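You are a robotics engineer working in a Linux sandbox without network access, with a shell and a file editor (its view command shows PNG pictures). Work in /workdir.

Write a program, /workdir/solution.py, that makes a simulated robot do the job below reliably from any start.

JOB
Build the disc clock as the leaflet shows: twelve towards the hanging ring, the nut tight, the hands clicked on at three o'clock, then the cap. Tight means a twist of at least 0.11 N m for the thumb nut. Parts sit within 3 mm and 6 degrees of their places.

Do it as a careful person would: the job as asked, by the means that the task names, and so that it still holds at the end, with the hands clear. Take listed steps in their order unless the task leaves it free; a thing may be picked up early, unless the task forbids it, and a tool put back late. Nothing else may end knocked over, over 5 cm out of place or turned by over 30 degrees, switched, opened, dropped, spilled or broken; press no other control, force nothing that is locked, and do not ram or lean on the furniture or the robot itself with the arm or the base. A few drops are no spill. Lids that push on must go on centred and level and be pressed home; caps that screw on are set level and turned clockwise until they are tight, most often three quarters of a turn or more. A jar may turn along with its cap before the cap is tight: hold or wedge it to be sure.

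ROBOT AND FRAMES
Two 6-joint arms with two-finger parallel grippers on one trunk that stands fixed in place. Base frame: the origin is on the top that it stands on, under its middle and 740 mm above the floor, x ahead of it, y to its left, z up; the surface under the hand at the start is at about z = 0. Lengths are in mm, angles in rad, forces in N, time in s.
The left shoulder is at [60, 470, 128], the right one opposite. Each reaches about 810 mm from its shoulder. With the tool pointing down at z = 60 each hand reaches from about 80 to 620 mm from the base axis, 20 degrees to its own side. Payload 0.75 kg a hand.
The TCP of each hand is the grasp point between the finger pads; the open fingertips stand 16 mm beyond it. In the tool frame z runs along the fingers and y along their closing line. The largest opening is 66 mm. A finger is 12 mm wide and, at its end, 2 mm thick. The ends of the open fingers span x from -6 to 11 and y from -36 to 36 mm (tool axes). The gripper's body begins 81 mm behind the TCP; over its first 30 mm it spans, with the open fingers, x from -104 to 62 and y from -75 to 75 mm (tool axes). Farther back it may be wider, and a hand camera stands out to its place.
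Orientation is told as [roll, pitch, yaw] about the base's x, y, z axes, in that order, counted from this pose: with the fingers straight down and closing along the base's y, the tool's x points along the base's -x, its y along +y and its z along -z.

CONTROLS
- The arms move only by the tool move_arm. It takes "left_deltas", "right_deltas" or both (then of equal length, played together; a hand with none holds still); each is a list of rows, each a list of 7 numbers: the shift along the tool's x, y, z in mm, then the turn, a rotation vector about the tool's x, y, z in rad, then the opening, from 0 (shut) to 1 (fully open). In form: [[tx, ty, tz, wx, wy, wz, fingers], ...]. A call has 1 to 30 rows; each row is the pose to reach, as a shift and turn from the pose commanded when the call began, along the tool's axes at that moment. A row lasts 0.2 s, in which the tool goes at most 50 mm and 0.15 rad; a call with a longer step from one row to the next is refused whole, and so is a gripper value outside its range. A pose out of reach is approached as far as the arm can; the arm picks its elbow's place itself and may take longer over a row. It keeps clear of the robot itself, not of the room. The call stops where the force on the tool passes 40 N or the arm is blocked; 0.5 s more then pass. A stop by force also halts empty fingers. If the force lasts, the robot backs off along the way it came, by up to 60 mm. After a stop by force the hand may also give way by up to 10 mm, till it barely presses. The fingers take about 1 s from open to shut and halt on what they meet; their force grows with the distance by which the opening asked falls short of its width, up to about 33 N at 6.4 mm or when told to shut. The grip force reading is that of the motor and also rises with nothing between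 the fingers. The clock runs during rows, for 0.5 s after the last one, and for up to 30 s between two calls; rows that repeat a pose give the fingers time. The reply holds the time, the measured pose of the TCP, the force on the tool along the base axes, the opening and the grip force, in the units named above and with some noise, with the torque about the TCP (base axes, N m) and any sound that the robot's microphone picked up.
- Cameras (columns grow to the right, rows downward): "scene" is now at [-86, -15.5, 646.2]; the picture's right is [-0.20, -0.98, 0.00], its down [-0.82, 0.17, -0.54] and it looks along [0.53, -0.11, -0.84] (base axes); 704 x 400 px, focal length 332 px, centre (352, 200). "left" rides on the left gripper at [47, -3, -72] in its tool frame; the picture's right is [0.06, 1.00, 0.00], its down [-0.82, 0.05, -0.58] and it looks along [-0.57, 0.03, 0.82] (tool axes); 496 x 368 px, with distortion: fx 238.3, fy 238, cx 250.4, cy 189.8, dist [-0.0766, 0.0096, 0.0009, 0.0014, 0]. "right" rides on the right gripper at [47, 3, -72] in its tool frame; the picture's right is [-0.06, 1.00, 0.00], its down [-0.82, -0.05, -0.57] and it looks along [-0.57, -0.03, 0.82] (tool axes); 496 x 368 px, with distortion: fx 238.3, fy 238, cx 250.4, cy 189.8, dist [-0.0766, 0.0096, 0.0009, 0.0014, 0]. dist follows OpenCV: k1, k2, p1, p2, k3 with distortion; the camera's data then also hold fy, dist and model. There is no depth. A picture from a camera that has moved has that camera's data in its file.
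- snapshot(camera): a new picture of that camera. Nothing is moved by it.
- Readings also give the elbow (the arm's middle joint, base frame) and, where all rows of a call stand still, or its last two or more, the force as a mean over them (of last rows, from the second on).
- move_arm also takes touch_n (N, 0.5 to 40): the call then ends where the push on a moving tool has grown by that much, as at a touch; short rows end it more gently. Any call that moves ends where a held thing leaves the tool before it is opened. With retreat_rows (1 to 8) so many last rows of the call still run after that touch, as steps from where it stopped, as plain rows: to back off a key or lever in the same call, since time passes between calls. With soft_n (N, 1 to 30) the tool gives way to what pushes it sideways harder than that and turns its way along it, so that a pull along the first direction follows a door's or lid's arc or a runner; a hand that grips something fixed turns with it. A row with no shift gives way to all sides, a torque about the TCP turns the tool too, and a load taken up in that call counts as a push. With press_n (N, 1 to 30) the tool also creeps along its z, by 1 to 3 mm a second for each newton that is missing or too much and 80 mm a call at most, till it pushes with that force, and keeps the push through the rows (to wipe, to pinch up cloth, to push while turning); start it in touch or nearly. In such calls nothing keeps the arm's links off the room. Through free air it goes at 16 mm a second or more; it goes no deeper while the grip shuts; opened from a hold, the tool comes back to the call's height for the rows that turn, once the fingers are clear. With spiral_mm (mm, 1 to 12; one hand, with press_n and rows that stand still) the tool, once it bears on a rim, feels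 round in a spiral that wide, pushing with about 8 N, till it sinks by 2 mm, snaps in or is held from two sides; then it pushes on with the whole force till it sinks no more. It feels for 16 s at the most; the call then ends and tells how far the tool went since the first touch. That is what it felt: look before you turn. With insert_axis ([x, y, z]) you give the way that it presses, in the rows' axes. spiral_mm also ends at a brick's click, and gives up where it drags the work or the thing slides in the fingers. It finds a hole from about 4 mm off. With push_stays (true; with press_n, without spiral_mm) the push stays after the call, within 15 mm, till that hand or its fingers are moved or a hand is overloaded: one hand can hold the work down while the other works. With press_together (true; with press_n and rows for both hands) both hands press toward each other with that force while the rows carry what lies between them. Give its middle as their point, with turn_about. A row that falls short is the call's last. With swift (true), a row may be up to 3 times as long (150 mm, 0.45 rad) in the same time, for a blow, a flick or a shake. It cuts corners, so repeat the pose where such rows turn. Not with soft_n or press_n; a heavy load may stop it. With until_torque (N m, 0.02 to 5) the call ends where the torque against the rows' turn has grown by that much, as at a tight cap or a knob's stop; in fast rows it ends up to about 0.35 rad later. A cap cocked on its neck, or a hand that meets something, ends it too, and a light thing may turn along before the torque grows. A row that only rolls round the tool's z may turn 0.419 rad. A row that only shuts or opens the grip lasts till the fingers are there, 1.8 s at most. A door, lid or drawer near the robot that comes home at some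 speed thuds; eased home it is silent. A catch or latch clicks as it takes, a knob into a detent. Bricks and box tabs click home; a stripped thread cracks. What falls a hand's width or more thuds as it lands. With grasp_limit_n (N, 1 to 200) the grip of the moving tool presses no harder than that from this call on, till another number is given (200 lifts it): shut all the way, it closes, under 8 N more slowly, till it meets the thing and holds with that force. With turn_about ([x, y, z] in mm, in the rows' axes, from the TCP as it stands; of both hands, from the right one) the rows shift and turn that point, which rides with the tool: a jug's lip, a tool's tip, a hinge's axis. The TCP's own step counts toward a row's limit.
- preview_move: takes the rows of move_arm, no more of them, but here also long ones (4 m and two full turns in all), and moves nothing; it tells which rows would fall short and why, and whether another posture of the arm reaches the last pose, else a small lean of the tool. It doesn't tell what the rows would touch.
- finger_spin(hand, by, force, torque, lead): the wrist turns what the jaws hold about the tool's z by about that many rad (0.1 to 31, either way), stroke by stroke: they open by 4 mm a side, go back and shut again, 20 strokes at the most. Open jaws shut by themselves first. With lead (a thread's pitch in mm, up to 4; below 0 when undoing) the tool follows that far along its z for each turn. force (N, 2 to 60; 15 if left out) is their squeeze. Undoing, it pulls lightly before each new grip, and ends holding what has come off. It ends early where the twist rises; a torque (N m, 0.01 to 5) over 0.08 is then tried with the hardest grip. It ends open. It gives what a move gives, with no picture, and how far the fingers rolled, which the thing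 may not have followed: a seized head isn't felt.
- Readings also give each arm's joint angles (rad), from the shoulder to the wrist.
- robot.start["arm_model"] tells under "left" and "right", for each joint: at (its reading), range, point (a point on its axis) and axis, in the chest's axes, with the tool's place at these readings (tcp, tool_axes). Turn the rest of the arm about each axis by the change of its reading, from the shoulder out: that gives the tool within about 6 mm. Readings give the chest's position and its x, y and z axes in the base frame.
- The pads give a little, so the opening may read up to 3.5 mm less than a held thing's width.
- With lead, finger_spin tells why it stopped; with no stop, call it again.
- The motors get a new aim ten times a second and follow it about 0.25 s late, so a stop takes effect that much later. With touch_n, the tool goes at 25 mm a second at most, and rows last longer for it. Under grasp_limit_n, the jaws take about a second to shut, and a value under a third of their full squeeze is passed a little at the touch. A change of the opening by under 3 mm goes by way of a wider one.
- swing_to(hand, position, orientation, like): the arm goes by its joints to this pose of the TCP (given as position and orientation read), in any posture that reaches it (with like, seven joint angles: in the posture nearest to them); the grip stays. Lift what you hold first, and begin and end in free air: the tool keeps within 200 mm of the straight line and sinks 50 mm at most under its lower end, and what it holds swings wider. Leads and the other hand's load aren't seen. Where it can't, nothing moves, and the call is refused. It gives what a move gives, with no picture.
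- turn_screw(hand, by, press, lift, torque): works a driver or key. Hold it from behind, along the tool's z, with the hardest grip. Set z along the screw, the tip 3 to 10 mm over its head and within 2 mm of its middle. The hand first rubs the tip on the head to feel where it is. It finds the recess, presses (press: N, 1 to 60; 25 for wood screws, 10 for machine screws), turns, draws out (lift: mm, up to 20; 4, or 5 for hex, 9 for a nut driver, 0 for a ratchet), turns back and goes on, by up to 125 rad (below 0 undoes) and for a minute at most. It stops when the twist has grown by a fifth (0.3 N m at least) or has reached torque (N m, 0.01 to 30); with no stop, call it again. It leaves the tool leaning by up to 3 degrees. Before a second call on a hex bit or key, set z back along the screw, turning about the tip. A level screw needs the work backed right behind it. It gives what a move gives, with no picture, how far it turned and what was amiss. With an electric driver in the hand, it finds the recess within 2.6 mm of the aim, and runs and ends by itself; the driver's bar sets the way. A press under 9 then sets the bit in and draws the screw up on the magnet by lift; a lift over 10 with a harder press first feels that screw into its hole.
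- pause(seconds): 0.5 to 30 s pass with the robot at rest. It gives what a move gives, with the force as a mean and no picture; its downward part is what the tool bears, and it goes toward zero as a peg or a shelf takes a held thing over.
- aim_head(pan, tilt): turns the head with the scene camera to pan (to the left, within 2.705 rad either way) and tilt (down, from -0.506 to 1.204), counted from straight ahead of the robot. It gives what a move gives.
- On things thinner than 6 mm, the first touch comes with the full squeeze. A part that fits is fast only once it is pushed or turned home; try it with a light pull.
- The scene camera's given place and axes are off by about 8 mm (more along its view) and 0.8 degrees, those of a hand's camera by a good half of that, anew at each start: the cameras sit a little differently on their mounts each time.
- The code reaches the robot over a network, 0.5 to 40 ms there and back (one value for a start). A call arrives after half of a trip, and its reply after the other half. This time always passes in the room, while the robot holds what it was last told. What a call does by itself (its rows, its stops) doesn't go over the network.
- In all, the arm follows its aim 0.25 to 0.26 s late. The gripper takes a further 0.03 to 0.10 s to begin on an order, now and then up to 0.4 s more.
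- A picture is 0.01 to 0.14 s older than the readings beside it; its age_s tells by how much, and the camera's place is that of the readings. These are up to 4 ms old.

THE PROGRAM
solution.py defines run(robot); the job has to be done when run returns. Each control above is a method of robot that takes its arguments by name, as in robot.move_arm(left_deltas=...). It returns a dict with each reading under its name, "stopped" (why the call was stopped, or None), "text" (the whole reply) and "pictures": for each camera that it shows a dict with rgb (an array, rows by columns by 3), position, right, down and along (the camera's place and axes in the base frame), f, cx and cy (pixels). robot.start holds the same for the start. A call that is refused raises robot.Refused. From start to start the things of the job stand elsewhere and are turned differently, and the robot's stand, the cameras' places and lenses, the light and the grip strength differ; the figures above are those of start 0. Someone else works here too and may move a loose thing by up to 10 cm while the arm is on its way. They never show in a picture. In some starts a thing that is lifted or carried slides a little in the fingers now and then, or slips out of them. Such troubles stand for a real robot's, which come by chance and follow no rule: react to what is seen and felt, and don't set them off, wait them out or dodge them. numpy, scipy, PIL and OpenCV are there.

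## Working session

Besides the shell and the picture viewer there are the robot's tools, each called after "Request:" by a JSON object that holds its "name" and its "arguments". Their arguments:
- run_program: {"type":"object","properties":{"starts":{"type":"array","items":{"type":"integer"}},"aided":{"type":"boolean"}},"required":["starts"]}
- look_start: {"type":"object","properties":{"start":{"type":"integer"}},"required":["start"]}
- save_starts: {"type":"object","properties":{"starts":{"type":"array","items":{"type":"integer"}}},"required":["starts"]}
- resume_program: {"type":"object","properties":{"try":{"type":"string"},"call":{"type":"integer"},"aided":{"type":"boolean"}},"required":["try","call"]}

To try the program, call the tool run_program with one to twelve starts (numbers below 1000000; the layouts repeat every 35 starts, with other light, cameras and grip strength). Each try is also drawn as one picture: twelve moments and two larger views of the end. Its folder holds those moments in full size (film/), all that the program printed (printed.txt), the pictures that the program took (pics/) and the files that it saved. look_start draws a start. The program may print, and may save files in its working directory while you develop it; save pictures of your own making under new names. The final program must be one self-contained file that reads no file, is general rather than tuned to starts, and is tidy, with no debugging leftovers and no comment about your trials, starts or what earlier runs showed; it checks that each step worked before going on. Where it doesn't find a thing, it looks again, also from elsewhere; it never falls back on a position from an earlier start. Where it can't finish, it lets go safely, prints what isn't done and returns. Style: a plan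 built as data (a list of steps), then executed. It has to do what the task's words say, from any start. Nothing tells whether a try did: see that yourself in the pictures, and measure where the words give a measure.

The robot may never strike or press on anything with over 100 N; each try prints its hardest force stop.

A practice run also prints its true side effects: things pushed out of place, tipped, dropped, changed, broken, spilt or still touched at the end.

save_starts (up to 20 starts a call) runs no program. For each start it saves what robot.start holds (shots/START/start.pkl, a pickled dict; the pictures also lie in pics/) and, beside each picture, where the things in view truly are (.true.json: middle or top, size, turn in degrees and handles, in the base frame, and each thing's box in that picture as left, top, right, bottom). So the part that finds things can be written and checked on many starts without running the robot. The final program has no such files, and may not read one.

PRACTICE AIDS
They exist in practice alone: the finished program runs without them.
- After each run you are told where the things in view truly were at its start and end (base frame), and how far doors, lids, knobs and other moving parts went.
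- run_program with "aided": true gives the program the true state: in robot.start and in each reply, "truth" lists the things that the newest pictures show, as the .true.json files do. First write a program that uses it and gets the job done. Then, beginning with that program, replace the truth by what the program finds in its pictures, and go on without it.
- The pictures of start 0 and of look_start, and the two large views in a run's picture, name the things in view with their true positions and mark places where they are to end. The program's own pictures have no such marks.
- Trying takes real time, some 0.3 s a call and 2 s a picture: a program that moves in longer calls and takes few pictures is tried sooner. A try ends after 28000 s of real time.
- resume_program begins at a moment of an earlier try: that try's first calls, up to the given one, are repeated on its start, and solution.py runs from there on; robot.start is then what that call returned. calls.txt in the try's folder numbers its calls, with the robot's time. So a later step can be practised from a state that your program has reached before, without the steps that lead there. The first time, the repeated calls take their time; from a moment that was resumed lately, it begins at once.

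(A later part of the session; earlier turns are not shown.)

```bash
cd /workdir && cat src/h_builder.py
```

```text
# ---------------------------------------------------------------- the work

EASY_REACH = 548.0                   # from the right shoulder to the plaque's middle
HELD_UP = 3.0                        # the force reading above which a part that is lowered has met something
NUT_STROKE = 2.35                    # the wrist rolls from minus this to plus this
CLICK_FORCES = 3, 5, 7, 10, 13
TRIAL_TWISTS = 0.2, 0.2, 0.18, 0.17  # N m, well over the 0.11 that count as tight
LIGHT_SQUEEZE = 16                   # N


class Builder(Scout):
    """Fetches and mounts the parts."""

    def __init__(self, robot):
        super().__init__(robot)
        self.offered = []            # the parts that were brought to the clock
        self.origin = None           # where the part in hand was taken
        self.missed = []             # where the tool has just failed to take a part
        self.doubts = []             # what could not be made sure of

    def draw_plaque_near(self):
        """Pulls the plaque by its pocket towards the right arm, if that could hardly reach it."""
        plaque, shoulder = self.room.plaque, self.arms["right"].chain.shoulder
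        way = (shoulder - plaque[:3, 3]) * [1, 1, 0]
        if length(way) < EASY_REACH + 8:
            return
        arm, shift = self.use("left"), unit(way) * min(length(way) - EASY_REACH, 44)
        start = min((level_frame(plaque[:3, 3], np.arctan2(way[1], way[0])) @ grip(15.5, side) for side in (-90, 90)),
                    key=lambda tool: self.room.strain(arm, tool))
        arm.opening = 20
        self.travel(arm, shifted(start, 15 * UP))
        for stretch in (0, length(shift) + 15, length(shift) + 8):
            arm.go(shifted(start, unit(way) * stretch), 5)
        self.survey.reset("plaque", shifted(plaque, shift), 8, 8 * DEG)
        self.let_go(arm)
        arm.opening = FULL_OPENING
        self.view(arm, self.room.plaque[:3, 3], 130, back=35)
        if apart(self.room.plaque[:3, 3], shoulder) > EASY_REACH + 25:
            raise Trouble("the plaque is too far from the right arm")

    # ------------------------------------------------------------ taking parts

    def grasp(self, part, place, grip):
        """The tool's frame for this grip. A round part that leans is taken from straight above."""
        if part.period and 3.5 * DEG < lean(place) < 15 * DEG:
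            return place @ grip
        tool = level_frame(placed(place, UP * part.height / 2) - UP * part.height / 2, heading(place)) @ grip
        if part.period or place[2, 3] > self.room.ground(place[:3, 3]) + 4:
            return tool
        tips = placed(tool, [[x, y * part.width / 2, FINGER_END] for x in (-3, 10) for y in (-1.4, -1, 1, 1.4)])
        return shifted(tool, UP * max(0, (self.room.ground(tips) + 0.3 - tips[:, 2]).max()))

    def choose_grip(self, arm, part, place, picture):
        """The grip that has room at the fingertips and suits the arm both here and at the clock.

        Beside something tall the hand may lean. A grip that has missed is shunned.
        """
        room = self.room
        beside = [[x, side * (part.width / 2 + y), FINGER_END - 2]
                  for x in range(-5, 13, 2) for y in range(4, 15, 2) for side in (-1, 1)]

        def cost(grip):
            tool, end = self.grasp(part, place, grip), room.seat(part) @ grip
            total = room.strain(arm, tool) + room.strain(arm, shifted(tool, 25 * UP)) + 80 * lean(grip)
            total += 12 * sum(length(difference(tool, each)[3:]) < 0.4 for each in self.missed)
            if part.period > np.pi:
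                total += room.strain(arm, end) + room.strain(arm, raised(end, CARRY))
                total += 8 * abs(np.sin(tool_yaw(grip))) * (part is not DIAL)
            if not part.period:
                total += 150 * picture.clutter(placed(tool, beside))
                if lean(place) > 10 * DEG:
                    total += 300 * (place[:3, 2] @ tool[:3, 1] / np.sin(lean(place))) ** 2
            return total

        best = min(part.grips, key=cost)
        if cost(best) > 25:
            best = min([best] + [pitched(grip, angle * DEG) for grip in part.grips for angle in (-18, 18)], key=cost)
        if cost(best) == np.inf:
            raise Trouble(f"the {part.name} is out of reach")
        return best

    def pick_up(self, arm, part, place, picture):
        """Takes the part that the picture shows at about this place, and lifts it a little."""
        arm.opening = min(part.width + 15, FULL_OPENING)
        for _ in range(2):
            rough, grip = place, self.choose_grip(arm, part, place, picture)
            self.travel(arm, self.grasp(part, rough, grip) @ frame((0, 0, -part.height - 12)))
            place = self.locate(part, self.look(arm), rough, 3, seen=True)
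            if place is None:
                raise Trouble(f"the {part.name} is no longer where it was seen")
            if not part.period:
                place = turned(place, heading(rough) - heading(place))
            if length(place[:3, 2] - rough[:3, 2]) < 0.2:
                break
        tool = self.grasp(part, place, grip)
        self.missed.append(tool)
        arm.come_down(tool, part.height + 4)
        held = inverse(arm.tool) @ place
        held[1, 3] = (inverse(tool) @ place)[1, 3]
        arm.grip(0)
        self.survey.loosen("board", [1, 1, 0.5 * DEG])
        if abs(arm.width + 1 - part.width) > 3.5:
            raise Trouble(f"the fingers did not get hold of the {part.name}")
        arm.load, arm.held, self.origin, self.missed = part, held, place, []
        arm.go(tool @ frame((0, 0, -14)), 4)
        self.check_hold(arm, arm.look(), first=True)

    def check_hold(self, arm, picture, first=False):
        """Finds in the picture where the load sits in the fingers. After the first time it can only have slid."""
        part, mount, pinch = arm.load, self.survey.mount(arm.side), frame((PAD_MIDDLE, 0, FINGER_END - 3))

        def slid(sinks, pitches=(0,), yaws=(0,)):
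            return [pinch @ frame(sink * UP, turn((0, pitch * DEG, yaw * DEG))) @ inverse(pinch) @ arm.held
                    for sink in sinks for pitch in pitches for yaw in (yaws if part.period > np.pi else (0,))]

        self.check_width(arm)
        guesses = slid([0] if first else [0, 2, 4], yaws=range(-9, 10, 3))
        fit = part.shape.fit(picture, mount, guesses, (3, 8) if first else (2, 1),
                             [1.2 if first else 0.5, 0.5, 1.0, 0.015, 0.03, 0.05])
        if fit.quality < 0.7:
            groups = [slid([sink], pitches) for sink in range(-2, 12, 2) for pitches in ([0], range(-30, 31, 5))]
            groups += [slid([sink], yaws=range(-44, 45, 2)) for sink in (0, 3) if part.period > np.pi]
            other = max((part.shape.fit(picture, mount, guesses, (3, 4), [0.8, 0.6, 1.0, 0.015, 0.06, 0.05])
                         for guesses in groups), key=lambda each: each.merit)
            fit = other if other.quality > max(0.6, fit.quality + 0.2) else fit
        if fit.quality < 0.4:
            raise Trouble(f"the {part.name} does not show in the fingers")
        arm.held = fit.frame
        if lean(arm.held) > (12 if part.period else 7) * DEG:
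            raise Trouble(f"the {part.name} does not sit straight in the fingers")

    def check_width(self, arm):
        part = arm.load
        if arm.width < part.width - 5:
            arm.load = None
            raise Trouble(f"the {part.name} slipped out of the fingers")

    def lay_down(self, arm):
        """Puts the load on a free, flat spot near where it was taken."""
        part, room, home = arm.load, self.room, self.origin[:3, 3]
        if apart(home, room.plaque[:3, 3]) < PLAQUE_HALF:
            home = np.array(OPEN_SPACE[arm.side])
        picture = self.view(arm, home, CARRY, roll=arm.joints[5])
        self.check_width(arm)
        here, best = arm.tool, (np.inf, None)
        middle = placed(here @ arm.held, UP * part.height / 2)
        above = max(here[2, 3] - middle[2] + part.height / 2, FINGER_END) + 0.5
        disc = at_height(np.vstack([circle(radius, 16)[0] for radius in np.linspace(3, part.extent + 12, 6)]), 0)
        for shift in np.vstack([at_height(circle(distance, 12)[0], 0) for distance in (10, 35, 60, 85, 120)]):
            area = middle * [1, 1, 0] + shift + disc
            ground = room.ground(area)
            if np.ptp(ground) == 0 and ground[0] <= BOARD_TOP and room.may_lie(area).all():
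                tool = shifted(here, shift + UP * (ground[0] + above - here[2, 3]))
                cost = 200 * picture.clutter(area + ground[0] * UP) + room.strain(arm, tool)
                cost += length(shift) / 20 + 4 * (ground[0] == 0)
                best = min(best, (cost, tool), key=lambda each: each[0])
        if best[1] is None:
            raise Trouble(f"there is no free spot for the {part.name}")
        hover = part.extent * np.sin(lean(arm.held)) + 8
        self.travel(arm, shifted(best[1], (hover + 8) * UP))
        arm.come_down(best[1], hover)
        lying = best[1] @ arm.held
        self.laid[part] = level_frame(lying[:3, 3], heading(lying))
        self.let_go(arm)

    def let_go(self, arm):
        """Stops pressing, opens the fingers a little and lifts them."""
        arm.load = None
        if abs(arm.push_back) > HELD_UP:
            arm.push(0)
        if arm.opening == 0:
            arm.grip(arm.width + 11)
        arm.go(shifted(arm.tool, 18 * UP), 5)

    def recover(self):
        """After trouble: lays down what is carried and lifts the hands."""
        for arm in self.arms.values():
            if arm.load:
                self.lay_down(arm)
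            elif arm.tool[2, 3] < CARRY - 20:
                self.let_go(arm)

    def clear_hands(self):
        for arm in self.arms.values():
            self.park(arm)

    # ------------------------------------------------------------ mounting parts

    def mount(self, part, finish=None):
        """Fetches the part, puts it on the clock and checks that it is there. finish is done before letting go."""
        arm = self.use(part.hand)
        place, picture = self.inspect(arm, part) if part in self.offered else (None, None)
        if not self.is_placed(part, place):
            self.pick_up(arm, part, *((place, picture) if place is not None else self.find(arm, part)))
            self.put_on(arm, part)
            if finish:
                finish(self, arm)
            self.let_go(arm)
            place, _ = self.inspect(arm, part)
        if not self.is_placed(part, place):
            raise Trouble(f"the {part.name} is not in its place")
        self.secure(arm, part)
        self.room.built.append(part)

    def is_placed(self, part, place):
        if place is None:
            return False
        off = inverse(self.room.seat(part)) @ place
        return (length(off[:2, 3]) < 5 and off[2, 3] < part.slack and lean(off) < 6 * DEG
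                and abs(heading(off)) < 5.5 * DEG)

    def put_on(self, arm, part):
        """Carries the load to the clock and lowers it into its place."""
        def goal(height, spin):
            return shifted(turned(self.room.seat(part), spin), UP * (height - part.seat)) @ inverse(arm.held)

        def strain(spin):
            return sum(self.room.strain(arm, raised(goal(part.seat, spin), height), -NUT_STROKE * (part is NUT))
                       for height in (0, CARRY))

        def posture(height):
            return arm.reach(goal(min(height, part.entry - 1), spin), above=max(height - part.entry + 1, 0))

        spin = min(np.arange(0, 2 * np.pi - 0.01, part.period or 15 * DEG), key=strain)
        self.offered.append(part)
        for _ in range(5):
            self.travel(arm, raised(goal(part.entry + 12, spin), CARRY - 14))
            picture = self.look(arm)
            self.check_hold(arm, picture)
            if "plaque" in picture.landmarks and apart(arm.tool[:3, 3], goal(0, spin)[:3, 3]) < 9:
                arm.follow(arm.line(goal(part.entry + 12, spin), 8, arm.joints), trust=0)
                arm.land(posture(part.entry + 4), arm.held[:3, 3], 0.6, 6)
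                if self.is_as_believed(arm):
                    break
        else:
            raise Trouble(f"the {part.name} cannot be brought over its place")
        self.survey.loosen("plaque", [2, 2, 2 * DEG])
        if part is NUT:
            arm.grip(0, LIGHT_SQUEEZE)
        self.lower(arm, part, posture)
        arm.load = None

    def is_as_believed(self, arm):
        """Looks whether the load has slid or the plaque has shifted."""
        before = inverse(self.room.plaque) @ arm.tool @ arm.held
        self.check_hold(arm, self.look(arm))
        change = difference(before, inverse(self.room.plaque) @ arm.tool @ arm.held)
        return length(change[:2]) < 1.3 and abs(change[2]) < 2.5 and length(change[3:]) < 3 * DEG

    def lower(self, arm, part, posture):
        """Goes down step by step through the postures, and wiggles where the load is held up."""
        level, snaps, wiggles = part.entry + 4, self.link.snaps, [1.5, 2.2, 3.0, 3.0]
        floor = part.seat + max(0, FINGER_END - arm.held[2, 3]) + 7 * (part is NUT)
        while level > floor - 14:
            self.check_width(arm)
            spot, held_up = placed(arm.tool, arm.held[:3, 3]), arm.push_back > HELD_UP
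            if spot[2] < floor + (3.5 if held_up or self.link.snaps > snaps else 1.2):
                if not part.clicks or self.click_home(arm, snaps, CLICK_FORCES[:2 if wiggles else None]):
                    return
                if part is MOVEMENT and spot[2] < floor + 1.5:
                    return
                if spot[2] < floor + 1.2 and self.click_home(arm, snaps, CLICK_FORCES[2:]):
                    return
                arm.push(3)
                spot, held_up = placed(arm.tool, arm.held[:3, 3]), True
            if not held_up:
                arm.creep(posture(level - part.step) - posture(level))
                level -= part.step
            elif wiggles and spot[2] > floor - 6:
                arm.wiggle(spot - self.room.plaque[:3, 3], wiggles.pop(0))
            else:
                break
        raise Trouble(f"the {part.name} does not go on")

    def click_home(self, arm, snaps, forces=CLICK_FORCES):
        """Presses till more than so many snaps were heard, and no harder: that could lever the movement out."""
        for force in forces:
            if self.link.snaps == snaps:
                arm.push(force)
        return self.link.snaps > snaps

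    def secure(self, arm, part):
        """Sees to it that, by ear, all fits up to this part's hold. The movement is pressed home through the dial."""
        def missing():
            return sum(each.clicks for each in parts) - len(self.doubts) - self.link.snaps + self.link.pops

        parts = {*self.room.built, part}
        base = DIAL if DIAL in parts else part
        for top in (base, part if part.clicks else base) * 2:
            if missing() <= 0:
                return
            self.press_on(arm, top)
            if not self.is_placed(part, self.inspect(arm, part)[0]):
                raise Trouble(f"the {part.name} is not in its place")
        self.doubts += [f"a click is missing at or under the {part.name}, though it was pressed"] * missing()

    def press_on(self, arm, part):
        """Presses with the fingertips on a part of the clock, to both sides of the spindle and clear of the blades."""
        top, snaps = DIAL_FACE if part is DIAL else part.seat + part.height, self.link.snaps
        tool = min((self.room.plaque @ grip(top, degrees) for degrees in range(45, 360, 90)),
                   key=lambda each: self.room.strain(arm, each))
        arm.opening = part.straddle
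        self.travel(arm, raised(tool, CARRY - 6))
        arm.come_down(tool, CARRY - 12 - tool[2, 3])
        self.click_home(arm, snaps)
        self.let_go(arm)

    def seat_dial(self):
        """Sees to it that the dial lies flat round the spacer's collar, with twelve towards the ring."""
        arm = self.use(DIAL.hand)
        for _ in range(7):
            dial, _ = self.inspect(arm, DIAL)
            if dial is None:
                raise Trouble("the dial does not show on the clock")
            off = (self.room.plaque - dial)[:3, 3] * [1, 1, 0]
            if lean(dial) > 1.3 * DEG or length(off) > 1.5:
                self.shift_dial(arm, dial, off)
            elif abs(wrapped(heading(dial) - heading(self.room.seat(DIAL)))) > 2.0 * DEG:
                self.turn_dial(arm, dial)
            else:
                return
            self.survey.loosen("plaque", [2, 2, 1 * DEG])
        raise Trouble("the dial does not come to lie flat and straight")

    def shift_dial(self, arm, dial, off):
        """Pushes the dial by its rim till its hole drops over the collar. On the collar it lies aslant."""
        way = unit(off - 40 * dial[:3, 2] * [1, 1, 0])
        rim = level_frame((dial[:3, 3] - DIAL_RADIUS * way) * [1, 1, 0], np.arctan2(way[1], way[0]))
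        faces = [(rim @ grip(31, degrees, np.array([-depth, 0, 0]), along), penalty) for degrees, along, depth, penalty
                 in ((180, 0, 9.2, 0), (0, 0, 2.8, 2), (90, 3.5, 4, 4), (-90, 3.5, 4, 4))]
        touch = min(faces, key=lambda face: self.room.strain(arm, face[0]) + face[1])[0]
        arm.opening = 0
        self.travel(arm, shifted(touch, -7 * way))
        arm.go(shifted(touch, (length(off) + 1.2) * way), 1.5)
        arm.go(shifted(touch, -7 * way), 4)

    def turn_dial(self, arm, dial):
        """Shuts the fingers where a stud belongs, which brings it there."""
        straight = level_frame(dial[:3, 3] * [1, 1, 0] + DIAL.seat * UP, heading(self.room.seat(DIAL)))
        tool = min((straight @ grip(5, 90 * k + side, stud) for k, stud in enumerate(STUDS) for side in (0, 180)),
                   key=lambda each: self.room.strain(arm, each))
        arm.opening = DIAL.width + 12 + 2 * length(placed(dial, STUDS[0]) - placed(straight, STUDS[0]))
        self.travel(arm, shifted(tool, 20 * UP))
        arm.come_down(tool, 12)
        arm.grip(0, LIGHT_SQUEEZE)
        self.let_go(arm)

    # ------------------------------------------------------------ the nut

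    def take_nut(self, arm, roll, along, tips, squeeze):
        """Grips the nut on its thread, with the wrist at this roll and the fingertips at this height."""
        def goal():
            return arm.frame_at(self.room.plaque[:3, 3] + UP * (tips + FINGER_END), roll) @ frame((-along, 0, 0))

        self.survey.loosen("plaque", [1.5, 1.5, 2 * DEG])
        if arm.opening == 0:
            arm.push(0)
            arm.grip(NUT.width + 11)
            arm.roll(roll - arm.joints[5])
            self.look(arm)
            arm.go(goal(), 2)
        else:
            arm.opening = NUT.width + 15
            self.travel(arm, shifted(goal(), 22 * UP))
            self.look(arm)
            arm.come_down(goal(), 14)
        arm.grip(0, squeeze)
        if abs(arm.width + 1 - NUT.width) > 2.5:
            raise Trouble("the fingers did not get hold of the nut")

    def turn_nut(self, arm):
        """One stroke, pressing so that the plaque stays put. Tells whether the nut resisted."""
        arm.push(3)
        return bool(arm.roll(NUT_STROKE - arm.joints[5], 0.25, until_torque=0.06))

    def twist_nut(self, arm, torque):
        """A slow stroke with the hardest grip. Tells whether the nut, and not the washer, has borne this torque."""
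        self.let_go(arm)
        self.secure(arm, NUT)
        self.take_nut(arm, -0.3, 3.0, 44.0, FULL_SQUEEZE)
        arm.push(3)
        stopped = arm.roll(0.6, 0.03, until_torque=torque)
        return "torque" in str(stopped) and arm.tool[2, 3] - FINGER_END > NUT.seat + 1

    def tighten_nut(self):
        """Runs the nut down with a light grip, which does not lever the movement out, and tries it twice over."""
        arm = self.use(NUT.hand)
        for _ in range(14):
            self.take_nut(arm, -NUT_STROKE, 0.5, 45.0, LIGHT_SQUEEZE)
            borne = 0
            for torque in TRIAL_TWISTS if self.turn_nut(arm) else ():
                borne += self.twist_nut(arm, torque)
                if borne == 2:
                    self.let_go(arm)
                    self.secure(arm, NUT)
                    return
        raise Trouble("the nut does not get tight")

    def keep_dial_straight(self):
        """If the nut has dragged the dial round, it is slackened, the dial is set right and it is tightened again."""
        arm = self.use(NUT.hand)
        for _ in range(3):
            dial, _ = self.inspect(arm, DIAL)
            if dial is not None and abs(wrapped(heading(dial) - heading(self.room.plaque))) < 4.5 * DEG:
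                return
            self.take_nut(arm, 1.0, 2.0, 43.5, FULL_SQUEEZE)
            arm.push(3)
            arm.roll(-2.0, 0.08)
            self.let_go(arm)
            self.seat_dial()
            self.tighten_nut()
        raise Trouble("the dial turns with the nut")
```

```bash
cd /workdir && cat devrun.py off.py sub.py build.py lg.py pv.py tab.py; python3 tab.py
```

```text
"""dev wrapper: logs calls, pictures and fits; saves the state before each step"""
import pickle,time,traceback,functools,copy,numpy as np,cv2
import lib
from lib import *
from dbg import tframe,truthplace
np.set_printoptions(precision=1,suppress=True,linewidth=200)
NAMES={'movement':'clock movement','spacer':'rubber spacer','dial':'painted dial','washer':'brass washer','nut':'thumb nut','hour hand':'hour hand','minute hand':'minute hand','cap':'centre cap'}
PARTS={p.name:p for p in (MOVEMENT,SPACER,DIAL,WASHER,NUT,HOUR_HAND,MINUTE_HAND,CAP)}
G=dict(troubles=[],depth=0,pics=[],spy=None,log=None)
def log(*a): G['log'].write(f"{G['spy'].n:4d} "+' '*G['depth']+' '.join(str(x) for x in a)+'\n'); G['log'].flush()
def fr(f): return 'None' if f is None else f"{f[:3,3]} y{heading(f)/DEG:.1f} t{lean(f)/DEG:.1f}"
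def tr(n):
    t=G['spy'].T.get(NAMES.get(n,n)); return '' if t is None else f"<{tframe(t)[:3,3]} y{heading(tframe(t))/DEG:.0f} t{t['tilt']}>"
class Spy:
    def __init__(s,robot):
        s.r=robot; s.start=robot.start; s.Refused=robot.Refused; s.T={}; s.calls=[]; s.n=0; s.note(robot.start)
    def note(s,r):
        for t in r.get('truth',[]): s.T[t['name']]=t
    def __getattr__(s,k):
        f=getattr(s.r,k)
        def g(**a):
            r=f(**a); s.n+=1
            if k=='snapshot': s.note(r)
            s.calls.append((s.n,k,a,{q:v for q,v in r.items() if q not in('pictures','truth')}))
            for l in r['text'].split('\n'):
                if l.startswith(('heard','stopped')) or 'short' in l: log('!!',l[:150])
            return r
        return g
def wrap(cls,name,fmt=None,enter=None):
    f=getattr(cls,name)
    @functools.wraps(f)
    def g(self,*a,**k):
        if enter: log(name,'>',enter(self,*a,**k))
        G['depth']+=1
        try: r=f(self,*a,**k)
        finally: G['depth']-=1
        try:
            if fmt: log(name,fmt(self,r,*a,**k))
        except Exception as e: log(name,'LOGERR',repr(e))
        return r
    setattr(cls,name,g)
def e6(arm,goal): d=difference(goal,arm.tool); return f"{d[:3]} {d[3:]/DEG}"
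def keep(p):
    for q in G['pics'][1:-3]:
        if q.name!='scene' or q.n>8: q.__dict__.pop('edge_maps',None); q.rgb=q.rgb.astype('u1',copy=False)
    if not any(p is q for q in G['pics'][-3:]): p.n=G['spy'].n; p.fits=[]; p.truth=dict(G['spy'].T); G['pics'].append(p)
def reg(s,r,p,*a): keep(p)
_r=Survey.register
def _reg(s,p,*a): _r(s,p,*a); (keep(p) if not hasattr(p,'n') else 0); p.mount=None if p.name=='scene' else s.mount(p.name)
Survey.register=_reg
def _sl(s,r,p): p.plaque=s.place('plaque'); p.board=s.place('board'); return f"#{p.n} {p.name} {p.landmarks} {'MISSING '+str(r) if r else ''} pl {fr(p.plaque)} {tr('clock plaque')}"
wrap(Survey,'sight_landmarks',_sl)
wrap(Survey,'measure_fingers',lambda s,r,p:f"{s.mounted} {s.x[s.index[p.name]][8:11]}")
def _fit(s,r,p,eye,g,*a,**k):
    if hasattr(p,'fits'): p.fits.append((np.vstack([e.found for _,e in r.edges]),r.frame,r.quality))
    return f"#{getattr(p,'n',0)} {fr(r.frame)} q{r.quality:.2f} m{r.merit:.2f} s{r.surprise:.0f}"
wrap(Shape,'fit',_fit)
wrap(Probe,'search',lambda s,r,p,*a,**k:f"#{p.n} "+' '.join(f"{a:.2f}{f[:2,3].round()}" for a,f in r))
wrap(Scout,'travel',lambda s,r,arm,g:f"{arm.side} {g[:3,3]} J5 {arm.joints[5]:.2f} err {difference(g,arm.tool)[:3]} clr {s.room.clearance(arm,arm.joints):.0f} w{arm.width}")
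wrap(Scout,'locate',lambda s,r,part,p,*a,**k:f"{part.name} {fr(r)} {tr(part.name)}"+('' if r is None else f" probe {part.probe.score(p,r):.2f}"))
wrap(Builder,'check_hold',lambda s,r,arm,p,**k:f"{fr(arm.held)} w{arm.width}",lambda s,arm,p,**k:f"was {fr(arm.held)} truth-in-tool {placed(inverse(arm.tool),tframe(G['spy'].T[NAMES[arm.load.name]])[:3,3]) if NAMES[arm.load.name] in G['spy'].T else ''} {tr(arm.load.name)}")
wrap(Scout,'inspect',lambda s,r,arm,part:f"{part.name} {fr(None if r[0] is None else inverse(s.room.seat(part))@r[0])} {tr(part.name)} {tr('clock plaque')}")
for n in ('pick_up','put_on','lower','press_on'): wrap(Builder,n,None,lambda s,arm,part,*a:part.name)
wrap(Builder,'is_as_believed',lambda s,r,arm:f"{r} {st(arm)}")
wrap(Builder,'lay_down',None,lambda s,arm:arm.load.name)
for n in ('shift_dial','turn_dial'): wrap(Builder,n,None,lambda s,*a:'')
def rel(n):
    T=G['spy'].T; return round(wrapped(heading(tframe(T[n]))-heading(tframe(T['clock plaque'])))/DEG) if n in T and 'clock plaque' in T else None
wrap(Builder,'twist_nut',lambda s,r,arm,tq:f"{tq} {r} before: nut {rel('thumb nut')} dial {rel('painted dial')} {st(arm)}")
_ti=Trouble.__init__
def _tinit(s,*a):
    _ti(s,*a); import sys
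    if sys._getframe(1).f_code.co_name!='reach' or sys._getframe(3).f_code.co_name!='travel': log('TROUBLE',*a); G['troubles'].append(f"{G['spy'].n}:{a[0]}")
Trouble.__init__=_tinit
_rd=Arm.read
def _read(s,r): _rd(s,r); s.twist=r[s.side+'_ft_torque'][2]
Arm.read=_read
def st(arm):
    t=arm.tool; pl=arm.survey.place('plaque')[:3,3]
    if arm.load: where=f"part {placed(t,arm.held[:3,3])-pl}"
    else: p=placed(t,[0,0,16]); where=f"tip {p-pl if apart(p,pl)<30 else p}"
    return f"{where} F{arm.push_back:.1f} T{arm.twist:.2f} w{arm.width}"
wrap(Arm,'land',lambda s,r,end,pt,*a:f"{placed(s.tool,pt)-placed(s.survey.tool(s.side,end),pt)} {st(s)}")
wrap(Arm,'go',lambda s,r,g,*a,**k:f"err {difference(g,s.tool)[:3]} {st(s)}")
wrap(Arm,'come_down',lambda s,r,g,*a,**k:f"err {difference(g,s.tool)[:3]} {st(s)}")
for n in ('push','wiggle','grip'): wrap(Arm,n,lambda s,r,a,*b,**k:f"{np.round(a,1)} {b if b else ''} {st(s)}")
wrap(Arm,'roll',lambda s,r,a,*b,**k:f"{a:.2f} {st(s)} J5 {s.joints[5]:.3f} lag {(s.aim[5]-s.joints[5])/DEG:.2f}")
_c=Arm.creep
def _creep(s,*a,**k):
    r=_c(s,*a,**k)
    import sys
    if sys._getframe(1).f_code.co_name=='lower': log('step',st(s))
    return r
Arm.creep=_creep
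def save_state(b,k):
    P=lambda v:[p.name for p in v]
    arms={s:{q:(v.name if q=='load' and v else v) for q,v in a.__dict__.items() if q not in('link','survey','chain')} for s,a in b.arms.items()}
    room={q:v for q,v in b.room.__dict__.items() if q not in('link','survey','built')}
    rest={q:v for q,v in b.__dict__.items() if q not in('survey','room','arms','link','offered','clicked','laid')}
    pickle.dump(dict(S=b.survey,arms=arms,room=room,built=P(b.room.built),offered=P(b.offered),fits=b.link.snaps-b.link.pops,rest=rest,n=G['spy'].n,T=G['spy'].T),open(f'step{k}.pkl','wb'))
def load_state(spy,path):
    d=pickle.load(open(path,'rb')); b=Builder.__new__(Builder); b.survey=d['S']; b.__dict__.update(d['rest']); b.link=Link(spy)
    P=lambda k:[PARTS[n] for n in d.get(k,[])]
    b.room=Room(b.link,b.survey); b.room.__dict__.update(d['room']); b.room.built=P('built'); b.offered=P('offered'); b.link.snaps=d.get('fits',len(P('clicked'))); b.arms={}
    for q in ('drags','doubts','missed'): b.__dict__.setdefault(q,[])
    b.laid={}
    for s,v in d['arms'].items():
        a=Arm.__new__(Arm); a.load=a.held=None; a.push_back=0; a.lead=np.zeros(6); a.__dict__.update(v); a.load=PARTS.get(a.load); a.link,a.survey,a.chain=b.link,b.survey,b.survey.chains[s]; b.arms[s]=a
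    if 'sought' not in b.__dict__: b.sought=set(PARTS); b.origin=None; b.survey.mounted={'left','right'}
    spy.n=d['n']; spy.T.update(d['T']); return b
def dump():
    out=[]
    for p in G['pics']:
        q=copy.copy(p); q.__dict__.pop('edge_maps',None); q.rgb=p.rgb.astype('u1'); out.append(q)
    pickle.dump((out,G['spy'].calls),open('log.pkl','wb'))
def main(robot,first=0,last=99,state=None,extra=None):
    spy=G['spy']=Spy(robot); G['log']=open('log.txt','w'); t0=time.time()
    b=Builder(spy) if state is None else load_state(spy,f'/workdir/runs/{state}/step{first}.pkl')
    marks=[]
    try:
        for k,(name,action,args) in enumerate(lib.PLAN):
            if first<=k<=last:
                save_state(b,k); log('=====',k,name); marks.append(f'{k}@{spy.n}')
                t=lib.perform(b,action,args)
                if t: raise t
        save_state(b,last+1); marks.append(f'end@{spy.n}')
        if extra: extra(b)
        print('OK',' '.join(marks),b.doubts,'snaps',b.link.snaps,'pops',b.link.pops)
    except Exception as e:
        log(traceback.format_exc()); print('FAIL',repr(e),' '.join(marks),spy.n)
    finally: dump(); print(G['troubles'][:12],'real',round(time.time()-t0),'cpu',round(time.process_time()))
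"""offline access to a saved state"""
import pickle,types,numpy as np,devrun,lib
from lib import *
devrun.log=lambda *a:None; Trouble.__init__=devrun._ti; devrun.G['spy']=types.SimpleNamespace(n=0,T={})
def state(run,k):
    spy=types.SimpleNamespace(start=None,T={},n=0); return devrun.load_state(spy,f'/workdir/runs/{run}/step{k}.pkl')
def pics(run):
    P,C=pickle.load(open(f'/workdir/runs/{run}/log.pkl','rb'))
    for p in P: p.rgb=p.rgb.astype('f4')
    return {p.n:p for p in P},{c[0]:c for c in C}
D='src/d_arm.py'; H='src/h_builder.py'; E='src/e_parts.py'; I='src/i_plan.py'; R='src/f_room.py'; S='src/g_scout.py'; B='src/b_picture.py'; C='src/c_survey.py'; A='src/a_geometry.py'
def sub(path,old,new):
    s=open(path).read(); assert s.count(old)==1,(path,old[:60],s.count(old)); open(path,'w').write(s.replace(old,new))
def between(path,a,b,new):
    s=open(path).read(); i=s.index(a); j=s.index(b,i) if b else len(s); open(path,'w').write(s[:i]+new+s[j:])
import glob,sys
parts=sorted(glob.glob('/workdir/src/*.py'))
text=''.join(open(p).read() for p in parts)
open('/workdir/lib.py','w').write(text)
if 'final' in sys.argv: open('/workdir/solution.py','w').write(text)
import sys,re
run,a,b=sys.argv[1],int(sys.argv[2]),int(sys.argv[3]); drop=sys.argv[4] if len(sys.argv)>4 else 'zzzz'; w=int(sys.argv[5]) if len(sys.argv)>5 else 150
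steps=[]
def flush():
    global steps
    if steps: print('   steps',' '.join(steps)); steps=[]
for l in open(f'/workdir/runs/{run}/log.txt'):
    try: n=int(l[:4])
    except ValueError: n=a
    if a<=n<=b and not re.search(drop,l):
        m=re.search(r'step part \[(.*?)\] F(\S+)',l)
        if m: x=m[1].split(); steps.append(f"({x[0]},{x[1]},{x[2]} F{m[2]})"); continue
        flush(); l=re.sub(r' +',' ',l.strip()).replace('[ ','[').replace(' ]',']').replace('sight_landmarks','lm').replace("'",''); print(l[:w])
flush()
"""pv.py run n[,n..] [scale] [x0,y0,x1,y1] [gamma] [cols]: logged pictures with their fits"""
import sys,pickle,numpy as np,cv2
from dbg import *
def main(items,sc=2,box=None,gamma=1,cols=2,dots=True):
    ims=[];cache={}
    for run,n in items:
        if run not in cache: cache[run]=pickle.load(open(f'/workdir/runs/{run}/log.pkl','rb'))[0]
        p=[p for p in cache[run] if p.n==n][-1]
        im=show(p,None,sc,None,gamma,mask=False)
        if dots:
            for (f,fr,q),c in zip(p.fits,[(0,255,0),(0,0,255),(255,255,0),(255,0,255)]*3):
                for a in f: cv2.circle(im,tuple(int(v) for v in (a+.5)*sc),1,c,-1)
        if box: im=im[int(box[1]*sc):int(box[3]*sc),int(box[0]*sc):int(box[2]*sc)]
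        ims.append(label(im,f'{run} #{n}'))
    tile(ims,cols)
if __name__=='__main__':
    a=sys.argv; items=[(x.split(':')[0],int(n)) for x in a[1].split('+') for n in x.split(':')[1].split(',')]
    main(items,float(a[2]) if len(a)>2 else 1.5,[int(v) for v in a[3].split(',')] if len(a)>3 and a[3]!='-' else None,float(a[4]) if len(a)>4 else 1,int(a[5]) if len(a)>5 else 2,len(a)<7)
import json,glob,pickle
names=['clock plaque','clock movement','rubber spacer','painted dial','dial rest','brass washer','thumb nut','hour hand','minute hand','centre cap','clock parts board','clock leaflet']
T={}
for s in range(35):
    d={}
    for c in ['scene','left','right']:
        for t in json.load(open(f'shots/{s}/pics/000_{c}.true.json'))['things']: d[t['name']]=t
    T[s]=d
allnames=set(n for d in T.values() for n in d); print(allnames)
for grp in (names[:5],names[5:10]):
  print(grp)
  for s in range(35):
    r=f'{s:2d} '
    for n in grp:
        t=T[s].get(n)
        r+= (f"|{t['centre'][0]:4.0f},{t['centre'][1]:4.0f},{t['centre'][2]:2.0f} y{t['yaw']:4.0f}"+(f" t{t['tilt']}" if t['tilt'] else '')) if t else '| --- '
    print(r)
for s in range(35):
    d=pickle.load(open(f'shots/{s}/start.pkl','rb'))
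    print(s,[(T[s][n]['centre'][:2],T[s][n]['yaw']) for n in names[10:] if n in T[s]],d['left_position'],d['right_position'],d['head pan, tilt'], d['pictures']['scene']['f'])
for n in names: print(n,set(tuple(T[s][n]['size']) for s in T if n in T[s]))
{'centre cap', 'clock plaque', 'rubber spacer', 'minute hand', 'brush box', 'painted dial', 'clock leaflet', 'hour hand', 'clock movement', 'brass washer', 'thumb nut', 'clock parts board', 'dial rest'}
['clock plaque', 'clock movement', 'rubber spacer', 'painted dial', 'dial rest']
 0 | 211, -20,10 y  -5| 364,-285,31 y-158| 219,-431, 5 y -90| 150, 224,35 y -39| 150, 224,18 y -64
 1 | 161,  51,10 y-179| 386,-234,31 y-112|  81,-215,10 y-131 t20| 174, 235,35 y -80| 174, 235,18 y-105
 2 | 156,  12,10 y -88| 221,-143,40 y  33|  61,-116, 5 y  11| 166, 192,35 y -84| 166, 192,18 y-109
 3 | 234,  45,10 y-167| 297,-176,40 y  -7|  80,-297, 5 y 105| 139, 279,35 y -35| 139, 279,18 y -60
 4 | 177,  36,10 y -79|  65,-214,35 y 179 t11|  31,-138, 5 y -83| 212, 232,35 y -70| 212, 232,18 y -95
 5 | 205,  35,10 y 104| 405,-303,31 y  79| 318,-207, 9 y-130 t17| 198, 274,35 y -44| 198, 274,18 y -69
 6 | 219,  54,10 y -77| 337,-292,31 y 177|  54,-179, 5 y  48| 149, 254,35 y -91| 149, 254,18 y-116
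 7 | 158,  44,10 y-172|  76,-279,36 y -19 t10| 299,   0, 5 y  26| 149, 252,35 y -69| 149, 252,18 y -94
 8 | 181,  34,10 y -84| 281,-113,40 y-108| 367,-266, 5 y  79| 139, 235,35 y -38| 139, 235,18 y -63
 9 | 154,  47,10 y   6| 380,-283,31 y 104| 135,-278,14 y -46| 172, 260,35 y -65| 172, 260,18 y -90
10 | 183,  46,10 y -85| 131,-265,40 y -77| 290,-142,14 y  19| 194, 238,35 y -50| 194, 238,18 y -75
11 | 228,  39,10 y-166|  91,-299,38 y -54 t13| 325,-188, 5 y 176| 180, 242,35 y -58| 180, 242,18 y -83
12 | 216, -10,10 y 178|  58,-190,35 y-153 t8| 107,-352,10 y   0 t19| 152, 225,35 y -66| 152, 225,18 y -91
13 | 208,  36,10 y -77|  43,-160,31 y 150| 226,-359, 5 y  -6| 187, 228,35 y -66| 187, 228,18 y -91
14 | 235,  55,10 y  90| 270,-362,31 y -62| 365,-289, 5 y  27| 158, 270,35 y -84| 158, 270,18 y-109
15 | 205,  46,10 y -19| 379,-268,31 y 140| 199,-339, 5 y -46| 167, 244,35 y -61| 167, 244,18 y -86
16 | 182,  39,10 y 178| 110,-307,37 y -54 t11| 258,-169,14 y-147| 139, 251,35 y -56| 139, 251,18 y -81
17 | 210, 100,10 y -80| 324,-298,31 y 106| 132, -32,14 y -54| 163, 290,35 y -81| 163, 290,18 y-106
18 | 160,  20,10 y -92|  47,-277,40 y -57|  33, -77,12 y 112 t29| 103, 226,35 y -82| --- 
19 | 197,  55,10 y -69|  46,-140,31 y  21| 295,-186,14 y 162| 150, 263,35 y -54| 150, 263,18 y -79
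20 | 180,  40,10 y-100| 337,-279,31 y-173| 240,-334, 5 y-111| 135, 270,35 y -68| 135, 270,18 y -93
21 | 206,  93,10 y 101| 255,-121,40 y  39| 337,-169, 5 y 132| 163, 302,35 y -55| 163, 302,18 y -80
22 | 164, -10,10 y -91| 275,-140,40 y -23|  39,-212, 5 y-124| 124, 207,35 y -70| 124, 207,18 y -95
23 | 167,  51,10 y -78| 319,-317,31 y  -9| 131, -75,12 y -31 t29|  94, 262,35 y -58|  94, 262,18 y -83
24 | 188,  36,10 y 108|  68,-249,36 y 116 t9| 292,-363, 5 y-124| 168, 243,35 y -70| 168, 243,18 y -95
25 | 187,  46,10 y 175| 235,-109,40 y -27| 163,-301,10 y -16 t21| 133, 255,35 y -44| 133, 255,18 y -69
26 | 218, 109,10 y-174| 289,-111,40 y  84| 336,-201, 5 y -32| 192, 321,35 y -53| 192, 321,18 y -78
27 | 169,  19,10 y -98| 199,-140,40 y  80| 298,-253, 5 y  97| 139, 205,35 y -69| 139, 205,18 y -94
28 | 191,  -4,10 y 125| 375,-308,31 y 117| 115,-335,14 y  -7| 198, 206,35 y -74| 198, 206,18 y -99
29 | 216,  52,10 y -93| 224,-129,40 y  93| 178,-305, 9 y-177 t17| 199, 264,35 y -54| 199, 264,18 y -79
30 | 196,  48,10 y  -4|  75,-227,37 y 156 t11| 336,-276, 5 y 177| 136, 237,35 y -45| 136, 237,18 y -70
31 | 173,  98,10 y -81|  67,-136,36 y 150 t9|  89,-279, 5 y-125| 149, 317,35 y -33| 149, 317,18 y -58
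32 | 180,  21,10 y -88| 290,-138,40 y-177|  70,-130, 5 y -97| 199, 282,35 y -91| 199, 282,18 y-116
33 | 212,  63,10 y -91| 295, -86,40 y-179| 172,-356, 5 y  86| 189, 274,35 y -56| 189, 274,18 y -81
34 | 168,  46,10 y   7|  14,-251,35 y 170 t9| 188,-324, 5 y  20|  88, 265,35 y -37|  88, 265,18 y -62
['brass washer', 'thumb nut', 'hour hand', 'minute hand', 'centre cap']
 0 | 273,-310,18 y -90| 163,-303,14 y   6| 138,-244,21 y -90| 147,-175,21 y -90| 277,-234,15 y -91
 1 | 273,-260,18 y -90| 191,-286,14 y  46| 138,-194,21 y -90| 147,-125,21 y -90| 282,-167,15 y 162
 2 | 215,-315,18 y -90| 125,-270,14 y 130|  81,-248,21 y -90|  90,-179,21 y -90| 127,-229,15 y -25
 3 | 273,-260,18 y -90| 177,-269,14 y  29| 138,-194,21 y -90| 147,-125,21 y -90| 216,-174,15 y-120
 4 | 273,-260,18 y -90| 160,-246,14 y-160| 138,-194,21 y -90| 147,-125,21 y -90| 175,-210,15 y  10
 5 | 273,-260,18 y -90| 200,-275,14 y -48| 138,-194,21 y -90| 147,-125,21 y -90| 276,-161,15 y 104
 6 | 273,-260,18 y -90| 222,-287,14 y-113| 138,-194,21 y -90| 147,-125,21 y -90| --- 
 7 | 278,-262,18 y -91| 194,-260,14 y -55| 144,-195,21 y -91| 153,-126,21 y -91| 236,-225,15 y 154
 8 | 273,-260,18 y -90| 188,-267,14 y  28| 138,-194,21 y -90| 147,-125,21 y -90| 203,-161,15 y-122
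 9 | 273,-260,18 y -90| 230,-253,14 y -58| 138,-194,21 y -90| 147,-125,21 y -90| 276,-169,15 y  81
10 | 270,-264,18 y -97| 201,-244,14 y-132| 144,-182,21 y -97| 161,-114,21 y -97| 238,-202,15 y-120
11 | 273,-260,18 y -90| 192,-243,14 y -13| 138,-194,21 y -90| 147,-125,21 y -90| 184,-186,15 y  95
12 | 273,-310,18 y -90| 176,-273,14 y 125| 138,-244,21 y -90| 147,-175,21 y -90| 209,-221,15 y-103
13 | 273,-260,18 y -90| 156,-269,14 y -76| 138,-194,21 y -90| 147,-125,21 y -90| 232,-187,15 y-132
14 | 272,-238,18 y -85| 213,-243,14 y -85| 133,-183,21 y -85| 136,-113,21 y -85| 201,-195,15 y-162
15 | 273,-260,18 y -90| 210,-245,14 y  14| 138,-194,21 y -90| 147,-125,21 y -90| 191,-164,15 y-166
16 | 273,-260,18 y -90| 182,-278,14 y  41| 138,-194,21 y -90| 147,-125,21 y -90| 182,-195,15 y-144
17 | 273,-210,18 y -90| 213,-210,14 y -90| 138,-144,21 y -90| 147, -75,21 y -90| --- 
18 | 218,-254,18 y -89| 140,-266,14 y -88|  82,-189,21 y -89|  90,-120,21 y -89| 174,-211,15 y -72
19 | 273,-260,18 y -90| 213,-260,14 y -90| 138,-194,21 y -90| 147,-125,21 y -90| 241,-212,15 y 150
20 | 273,-260,18 y -90| 163,-269,14 y  58| 138,-194,21 y -90| 147,-125,21 y -90| 231,-185,15 y -99
21 | 273,-210,18 y -90| 177,-235,14 y -64| 138,-144,21 y -90| 147, -75,21 y -90| 174,-178,15 y-121
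22 | 273,-310,18 y -90| 213,-310,14 y -90| 138,-244,21 y -90| 147,-175,21 y -90| --- 
23 | 223,-260,18 y -90| 104,-294,12 y-170 t49|  88,-194,21 y -90|  97,-125,21 y -90| 116,-205,15 y  18
24 | 273,-260,18 y -90| 168,-289,14 y   9| 138,-194,21 y -90| 147,-125,21 y -90| 263,-187,15 y  39
25 | 273,-260,18 y -90| 216,-284,14 y -55| 138,-194,21 y -90| 147,-125,21 y -90| 213,-220,15 y 119
26 | 273,-210,18 y -90| 213,-210,14 y -90| 138,-144,21 y -90| 147, -75,21 y -90| --- 
27 | 218,-314,18 y -93| 168,-338,14 y -81|  86,-242,21 y -93|  98,-173,21 y -93| --- 
28 | 273,-310,18 y -90| 182,-318,14 y -94| 138,-244,21 y -90| 147,-175,21 y -90| 205,-216,15 y-113
29 | 273,-260,18 y -90| 213,-260,14 y -90| 138,-194,21 y -90| 147,-125,21 y -90| --- 
30 | 273,-260,18 y -90| 186,-255,14 y 118| 138,-194,21 y -90| 147,-125,21 y -90| 243,-185,15 y -92
31 | 273,-210,18 y -90| 213,-210,14 y -90| 138,-144,21 y -90| 147, -75,21 y -90| --- 
32 | 273,-260,18 y -90| 228,-286,14 y -76| 138,-194,21 y -90| 147,-125,21 y -90| 202,-237,15 y 129
33 | 285,-232,18 y -85| 188,-209,14 y-171| 145,-178,21 y -85| 148,-108,21 y -85| 178,-168,15 y 120
34 | 223,-260,18 y -90| 125,-269,14 y-165|  88,-194,21 y -90|  97,-125,21 y -90| 150,-215,15 y-126
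0 [([198.0, -235.0], -90.0), ([431.0, -10.0], -91.0)] [395.5, 469.9, 242.3] [380.4, -390.5, 248.3] [-0.206, 0.997] 331.9
1 [([198.0, -185.0], -90.0), ([433.0, 48.0], -92.0)] [335.2, 108.5, 214.2] [327.8, -259.9, 263.4] [0.222, 1.136] 322.4
2 [([141.0, -239.0], -90.0), ([389.0, -34.0], -89.0)] [288.0, -0.2, 212.2] [375.0, -407.7, 293.3] [0.213, 1.189] 256.6
3 [([198.0, -185.0], -90.0), ([438.0, 40.0], -90.0)] [328.4, 129.7, 214.4] [341.8, -239.6, 216.2] [0.089, 1.105] 303.8
4 [([198.0, -185.0], -90.0), ([437.0, 15.0], -95.0)] [287.0, 16.1, 212.1] [405.0, -367.7, 238.7] [0.099, 1.201] 297.9
5 [([198.0, -185.0], -90.0), ([435.0, 105.0], -90.0)] [338.3, 98.5, 214.3] [392.8, -327.3, 268.5] [0.047, 0.935] 280.8
6 [([198.0, -185.0], -90.0), ([438.0, 40.0], -90.0)] [349.3, 48.6, 213.2] [300.4, -292.2, 323.8] [0.323, 1.199] 246.0
7 [([204.0, -186.0], -91.0), ([439.0, 21.0], -91.0)] [287.6, -2.3, 212.9] [280.3, -215.9, 326.3] [0.063, 1.201] 327.7
8 [([198.0, -185.0], -90.0), ([438.0, 40.0], -90.0)] [331.7, 120.2, 214.4] [291.9, -200.0, 278.7] [-0.028, 0.942] 242.9
9 [([198.0, -185.0], -90.0), ([440.0, 4.0], -89.0)] [340.0, 92.2, 214.0] [357.9, -213.8, 215.7] [-0.176, 1.026] 300.2
10 [([205.0, -180.0], -97.0), ([443.0, 39.0], -91.0)] [349.0, 45.1, 211.9] [307.0, -284.7, 283.9] [0.012, 1.155] 284.3
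11 [([198.0, -185.0], -90.0), ([444.0, 111.0], -88.0)] [287.6, 11.3, 213.2] [335.3, -321.0, 314.7] [-0.103, 1.014] 292.4
12 [([198.0, -235.0], -90.0), ([433.0, 6.0], -88.0)] [286.4, 21.5, 213.4] [397.3, -349.7, 270.8] [0.122, 1.108] 254.3
13 [([198.0, -185.0], -90.0), ([430.0, 88.0], -87.0)] [286.8, 30.3, 262.0] [292.8, -198.5, 308.8] [-0.082, 1.201] 325.8
14 [([192.0, -169.0], -85.0), ([433.0, 20.0], -90.0)] [351.8, 29.2, 212.6] [302.0, -289.4, 271.7] [-0.044, 1.201] 330.4
15 [([198.0, -185.0], -90.0), ([437.0, 56.0], -88.0)] [347.0, 57.9, 213.0] [283.9, -211.9, 289.5] [0.002, 0.909] 240.1
16 [([198.0, -185.0], -90.0), ([439.0, 120.0], -87.0)] [286.7, -8.7, 212.7] [268.0, -232.0, 315.3] [-0.232, 1.201] 303.7
17 [([198.0, -135.0], -90.0), ([444.0, -9.0], -91.0)] [375.1, 183.1, 214.7] [361.7, -207.9, 215.6] [0.038, 1.112] 282.4
18 [([142.0, -180.0], -89.0)] [395.9, 468.9, 283.8] [258.8, -380.8, 291.3] [0.328, 1.201] 239.1
19 [([198.0, -185.0], -90.0), ([441.0, 58.0], -92.0)] [341.4, 86.7, 213.7] [298.5, -189.2, 282.6] [0.33, 1.183] 320.7
20 [([198.0, -185.0], -90.0), ([426.0, 0.0], -91.0)] [344.7, 71.3, 213.3] [296.7, -192.9, 284.2] [0.162, 1.157] 300.7
21 [([198.0, -135.0], -90.0), ([438.0, 90.0], -90.0)] [325.5, 137.1, 215.1] [338.8, -94.1, 214.7] [0.091, 1.117] 292.7
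22 [([198.0, -235.0], -90.0), ([435.0, -32.0], -91.0)] [287.3, 15.1, 212.6] [303.8, -393.6, 301.8] [-0.009, 1.133] 275.4
23 [([148.0, -185.0], -90.0), ([394.0, 30.0], -86.0)] [350.7, 31.1, 213.2] [373.6, -382.0, 259.9] [-0.035, 1.1] 325.6
24 [([198.0, -185.0], -90.0), ([441.0, 66.0], -93.0)] [348.9, 51.3, 213.5] [321.9, -266.7, 266.4] [-0.168, 1.166] 329.0
25 [([198.0, -185.0], -90.0), ([435.0, 7.0], -90.0)] [281.3, 62.3, 266.9] [315.1, -159.5, 256.5] [0.072, 1.155] 255.2
26 [([198.0, -135.0], -90.0), ([444.0, 62.0], -87.0)] [301.6, 185.7, 258.2] [342.6, -79.2, 213.7] [0.091, 1.072] 250.7
27 [([147.0, -235.0], -93.0), ([383.0, 25.0], -92.0)] [287.2, 0.1, 212.7] [293.3, -348.6, 306.8] [-0.04, 1.201] 278.9
28 [([198.0, -235.0], -90.0), ([437.0, 86.0], -86.0)] [287.5, 11.8, 213.3] [266.9, -232.2, 325.9] [-0.195, 1.093] 309.5
29 [([198.0, -185.0], -90.0), ([425.0, 26.0], -91.0)] [344.8, 70.4, 212.3] [367.8, -195.9, 214.2] [0.183, 1.201] 268.4
30 [([198.0, -185.0], -90.0), ([423.0, 128.0], -92.0)] [346.5, 62.6, 212.9] [330.5, -326.5, 289.3] [-0.131, 1.201] 315.8
31 [([198.0, -135.0], -90.0), ([439.0, 15.0], -84.0)] [321.2, 146.4, 213.9] [331.3, -121.0, 214.0] [0.112, 1.201] 260.3
32 [([198.0, -185.0], -90.0), ([444.0, 52.0], -92.0)] [341.2, 92.4, 247.2] [304.2, -179.1, 276.4] [0.232, 1.066] 297.9
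33 [([204.0, -164.0], -85.0), ([444.0, 35.0], -88.0)] [328.8, 129.7, 248.3] [317.1, -153.6, 214.4] [0.122, 0.967] 300.8
34 [([148.0, -185.0], -90.0), ([386.0, 5.0], -93.0)] [395.5, 472.2, 247.8] [411.2, -383.2, 254.7] [-0.044, 1.155] 327.2
clock plaque {(150.0, 168.0, 20.0)}
clock movement {(56.0, 56.0, 61.0)}
rubber spacer {(32.0, 32.0, 9.0)}
painted dial {(120.0, 120.0, 11.0)}
dial rest {(130.0, 130.0, 36.0)}
brass washer {(25.0, 25.0, 2.0)}
thumb nut {(24.0, 24.0, 9.0)}
hour hand {(44.0, 15.0, 8.0)}
minute hand {(15.0, 62.0, 8.0)}
centre cap {(13.0, 13.0, 11.0)}
clock parts board {(210.0, 210.0, 23.0)}
clock leaflet {(420.0, 193.0, 265.0)}
```

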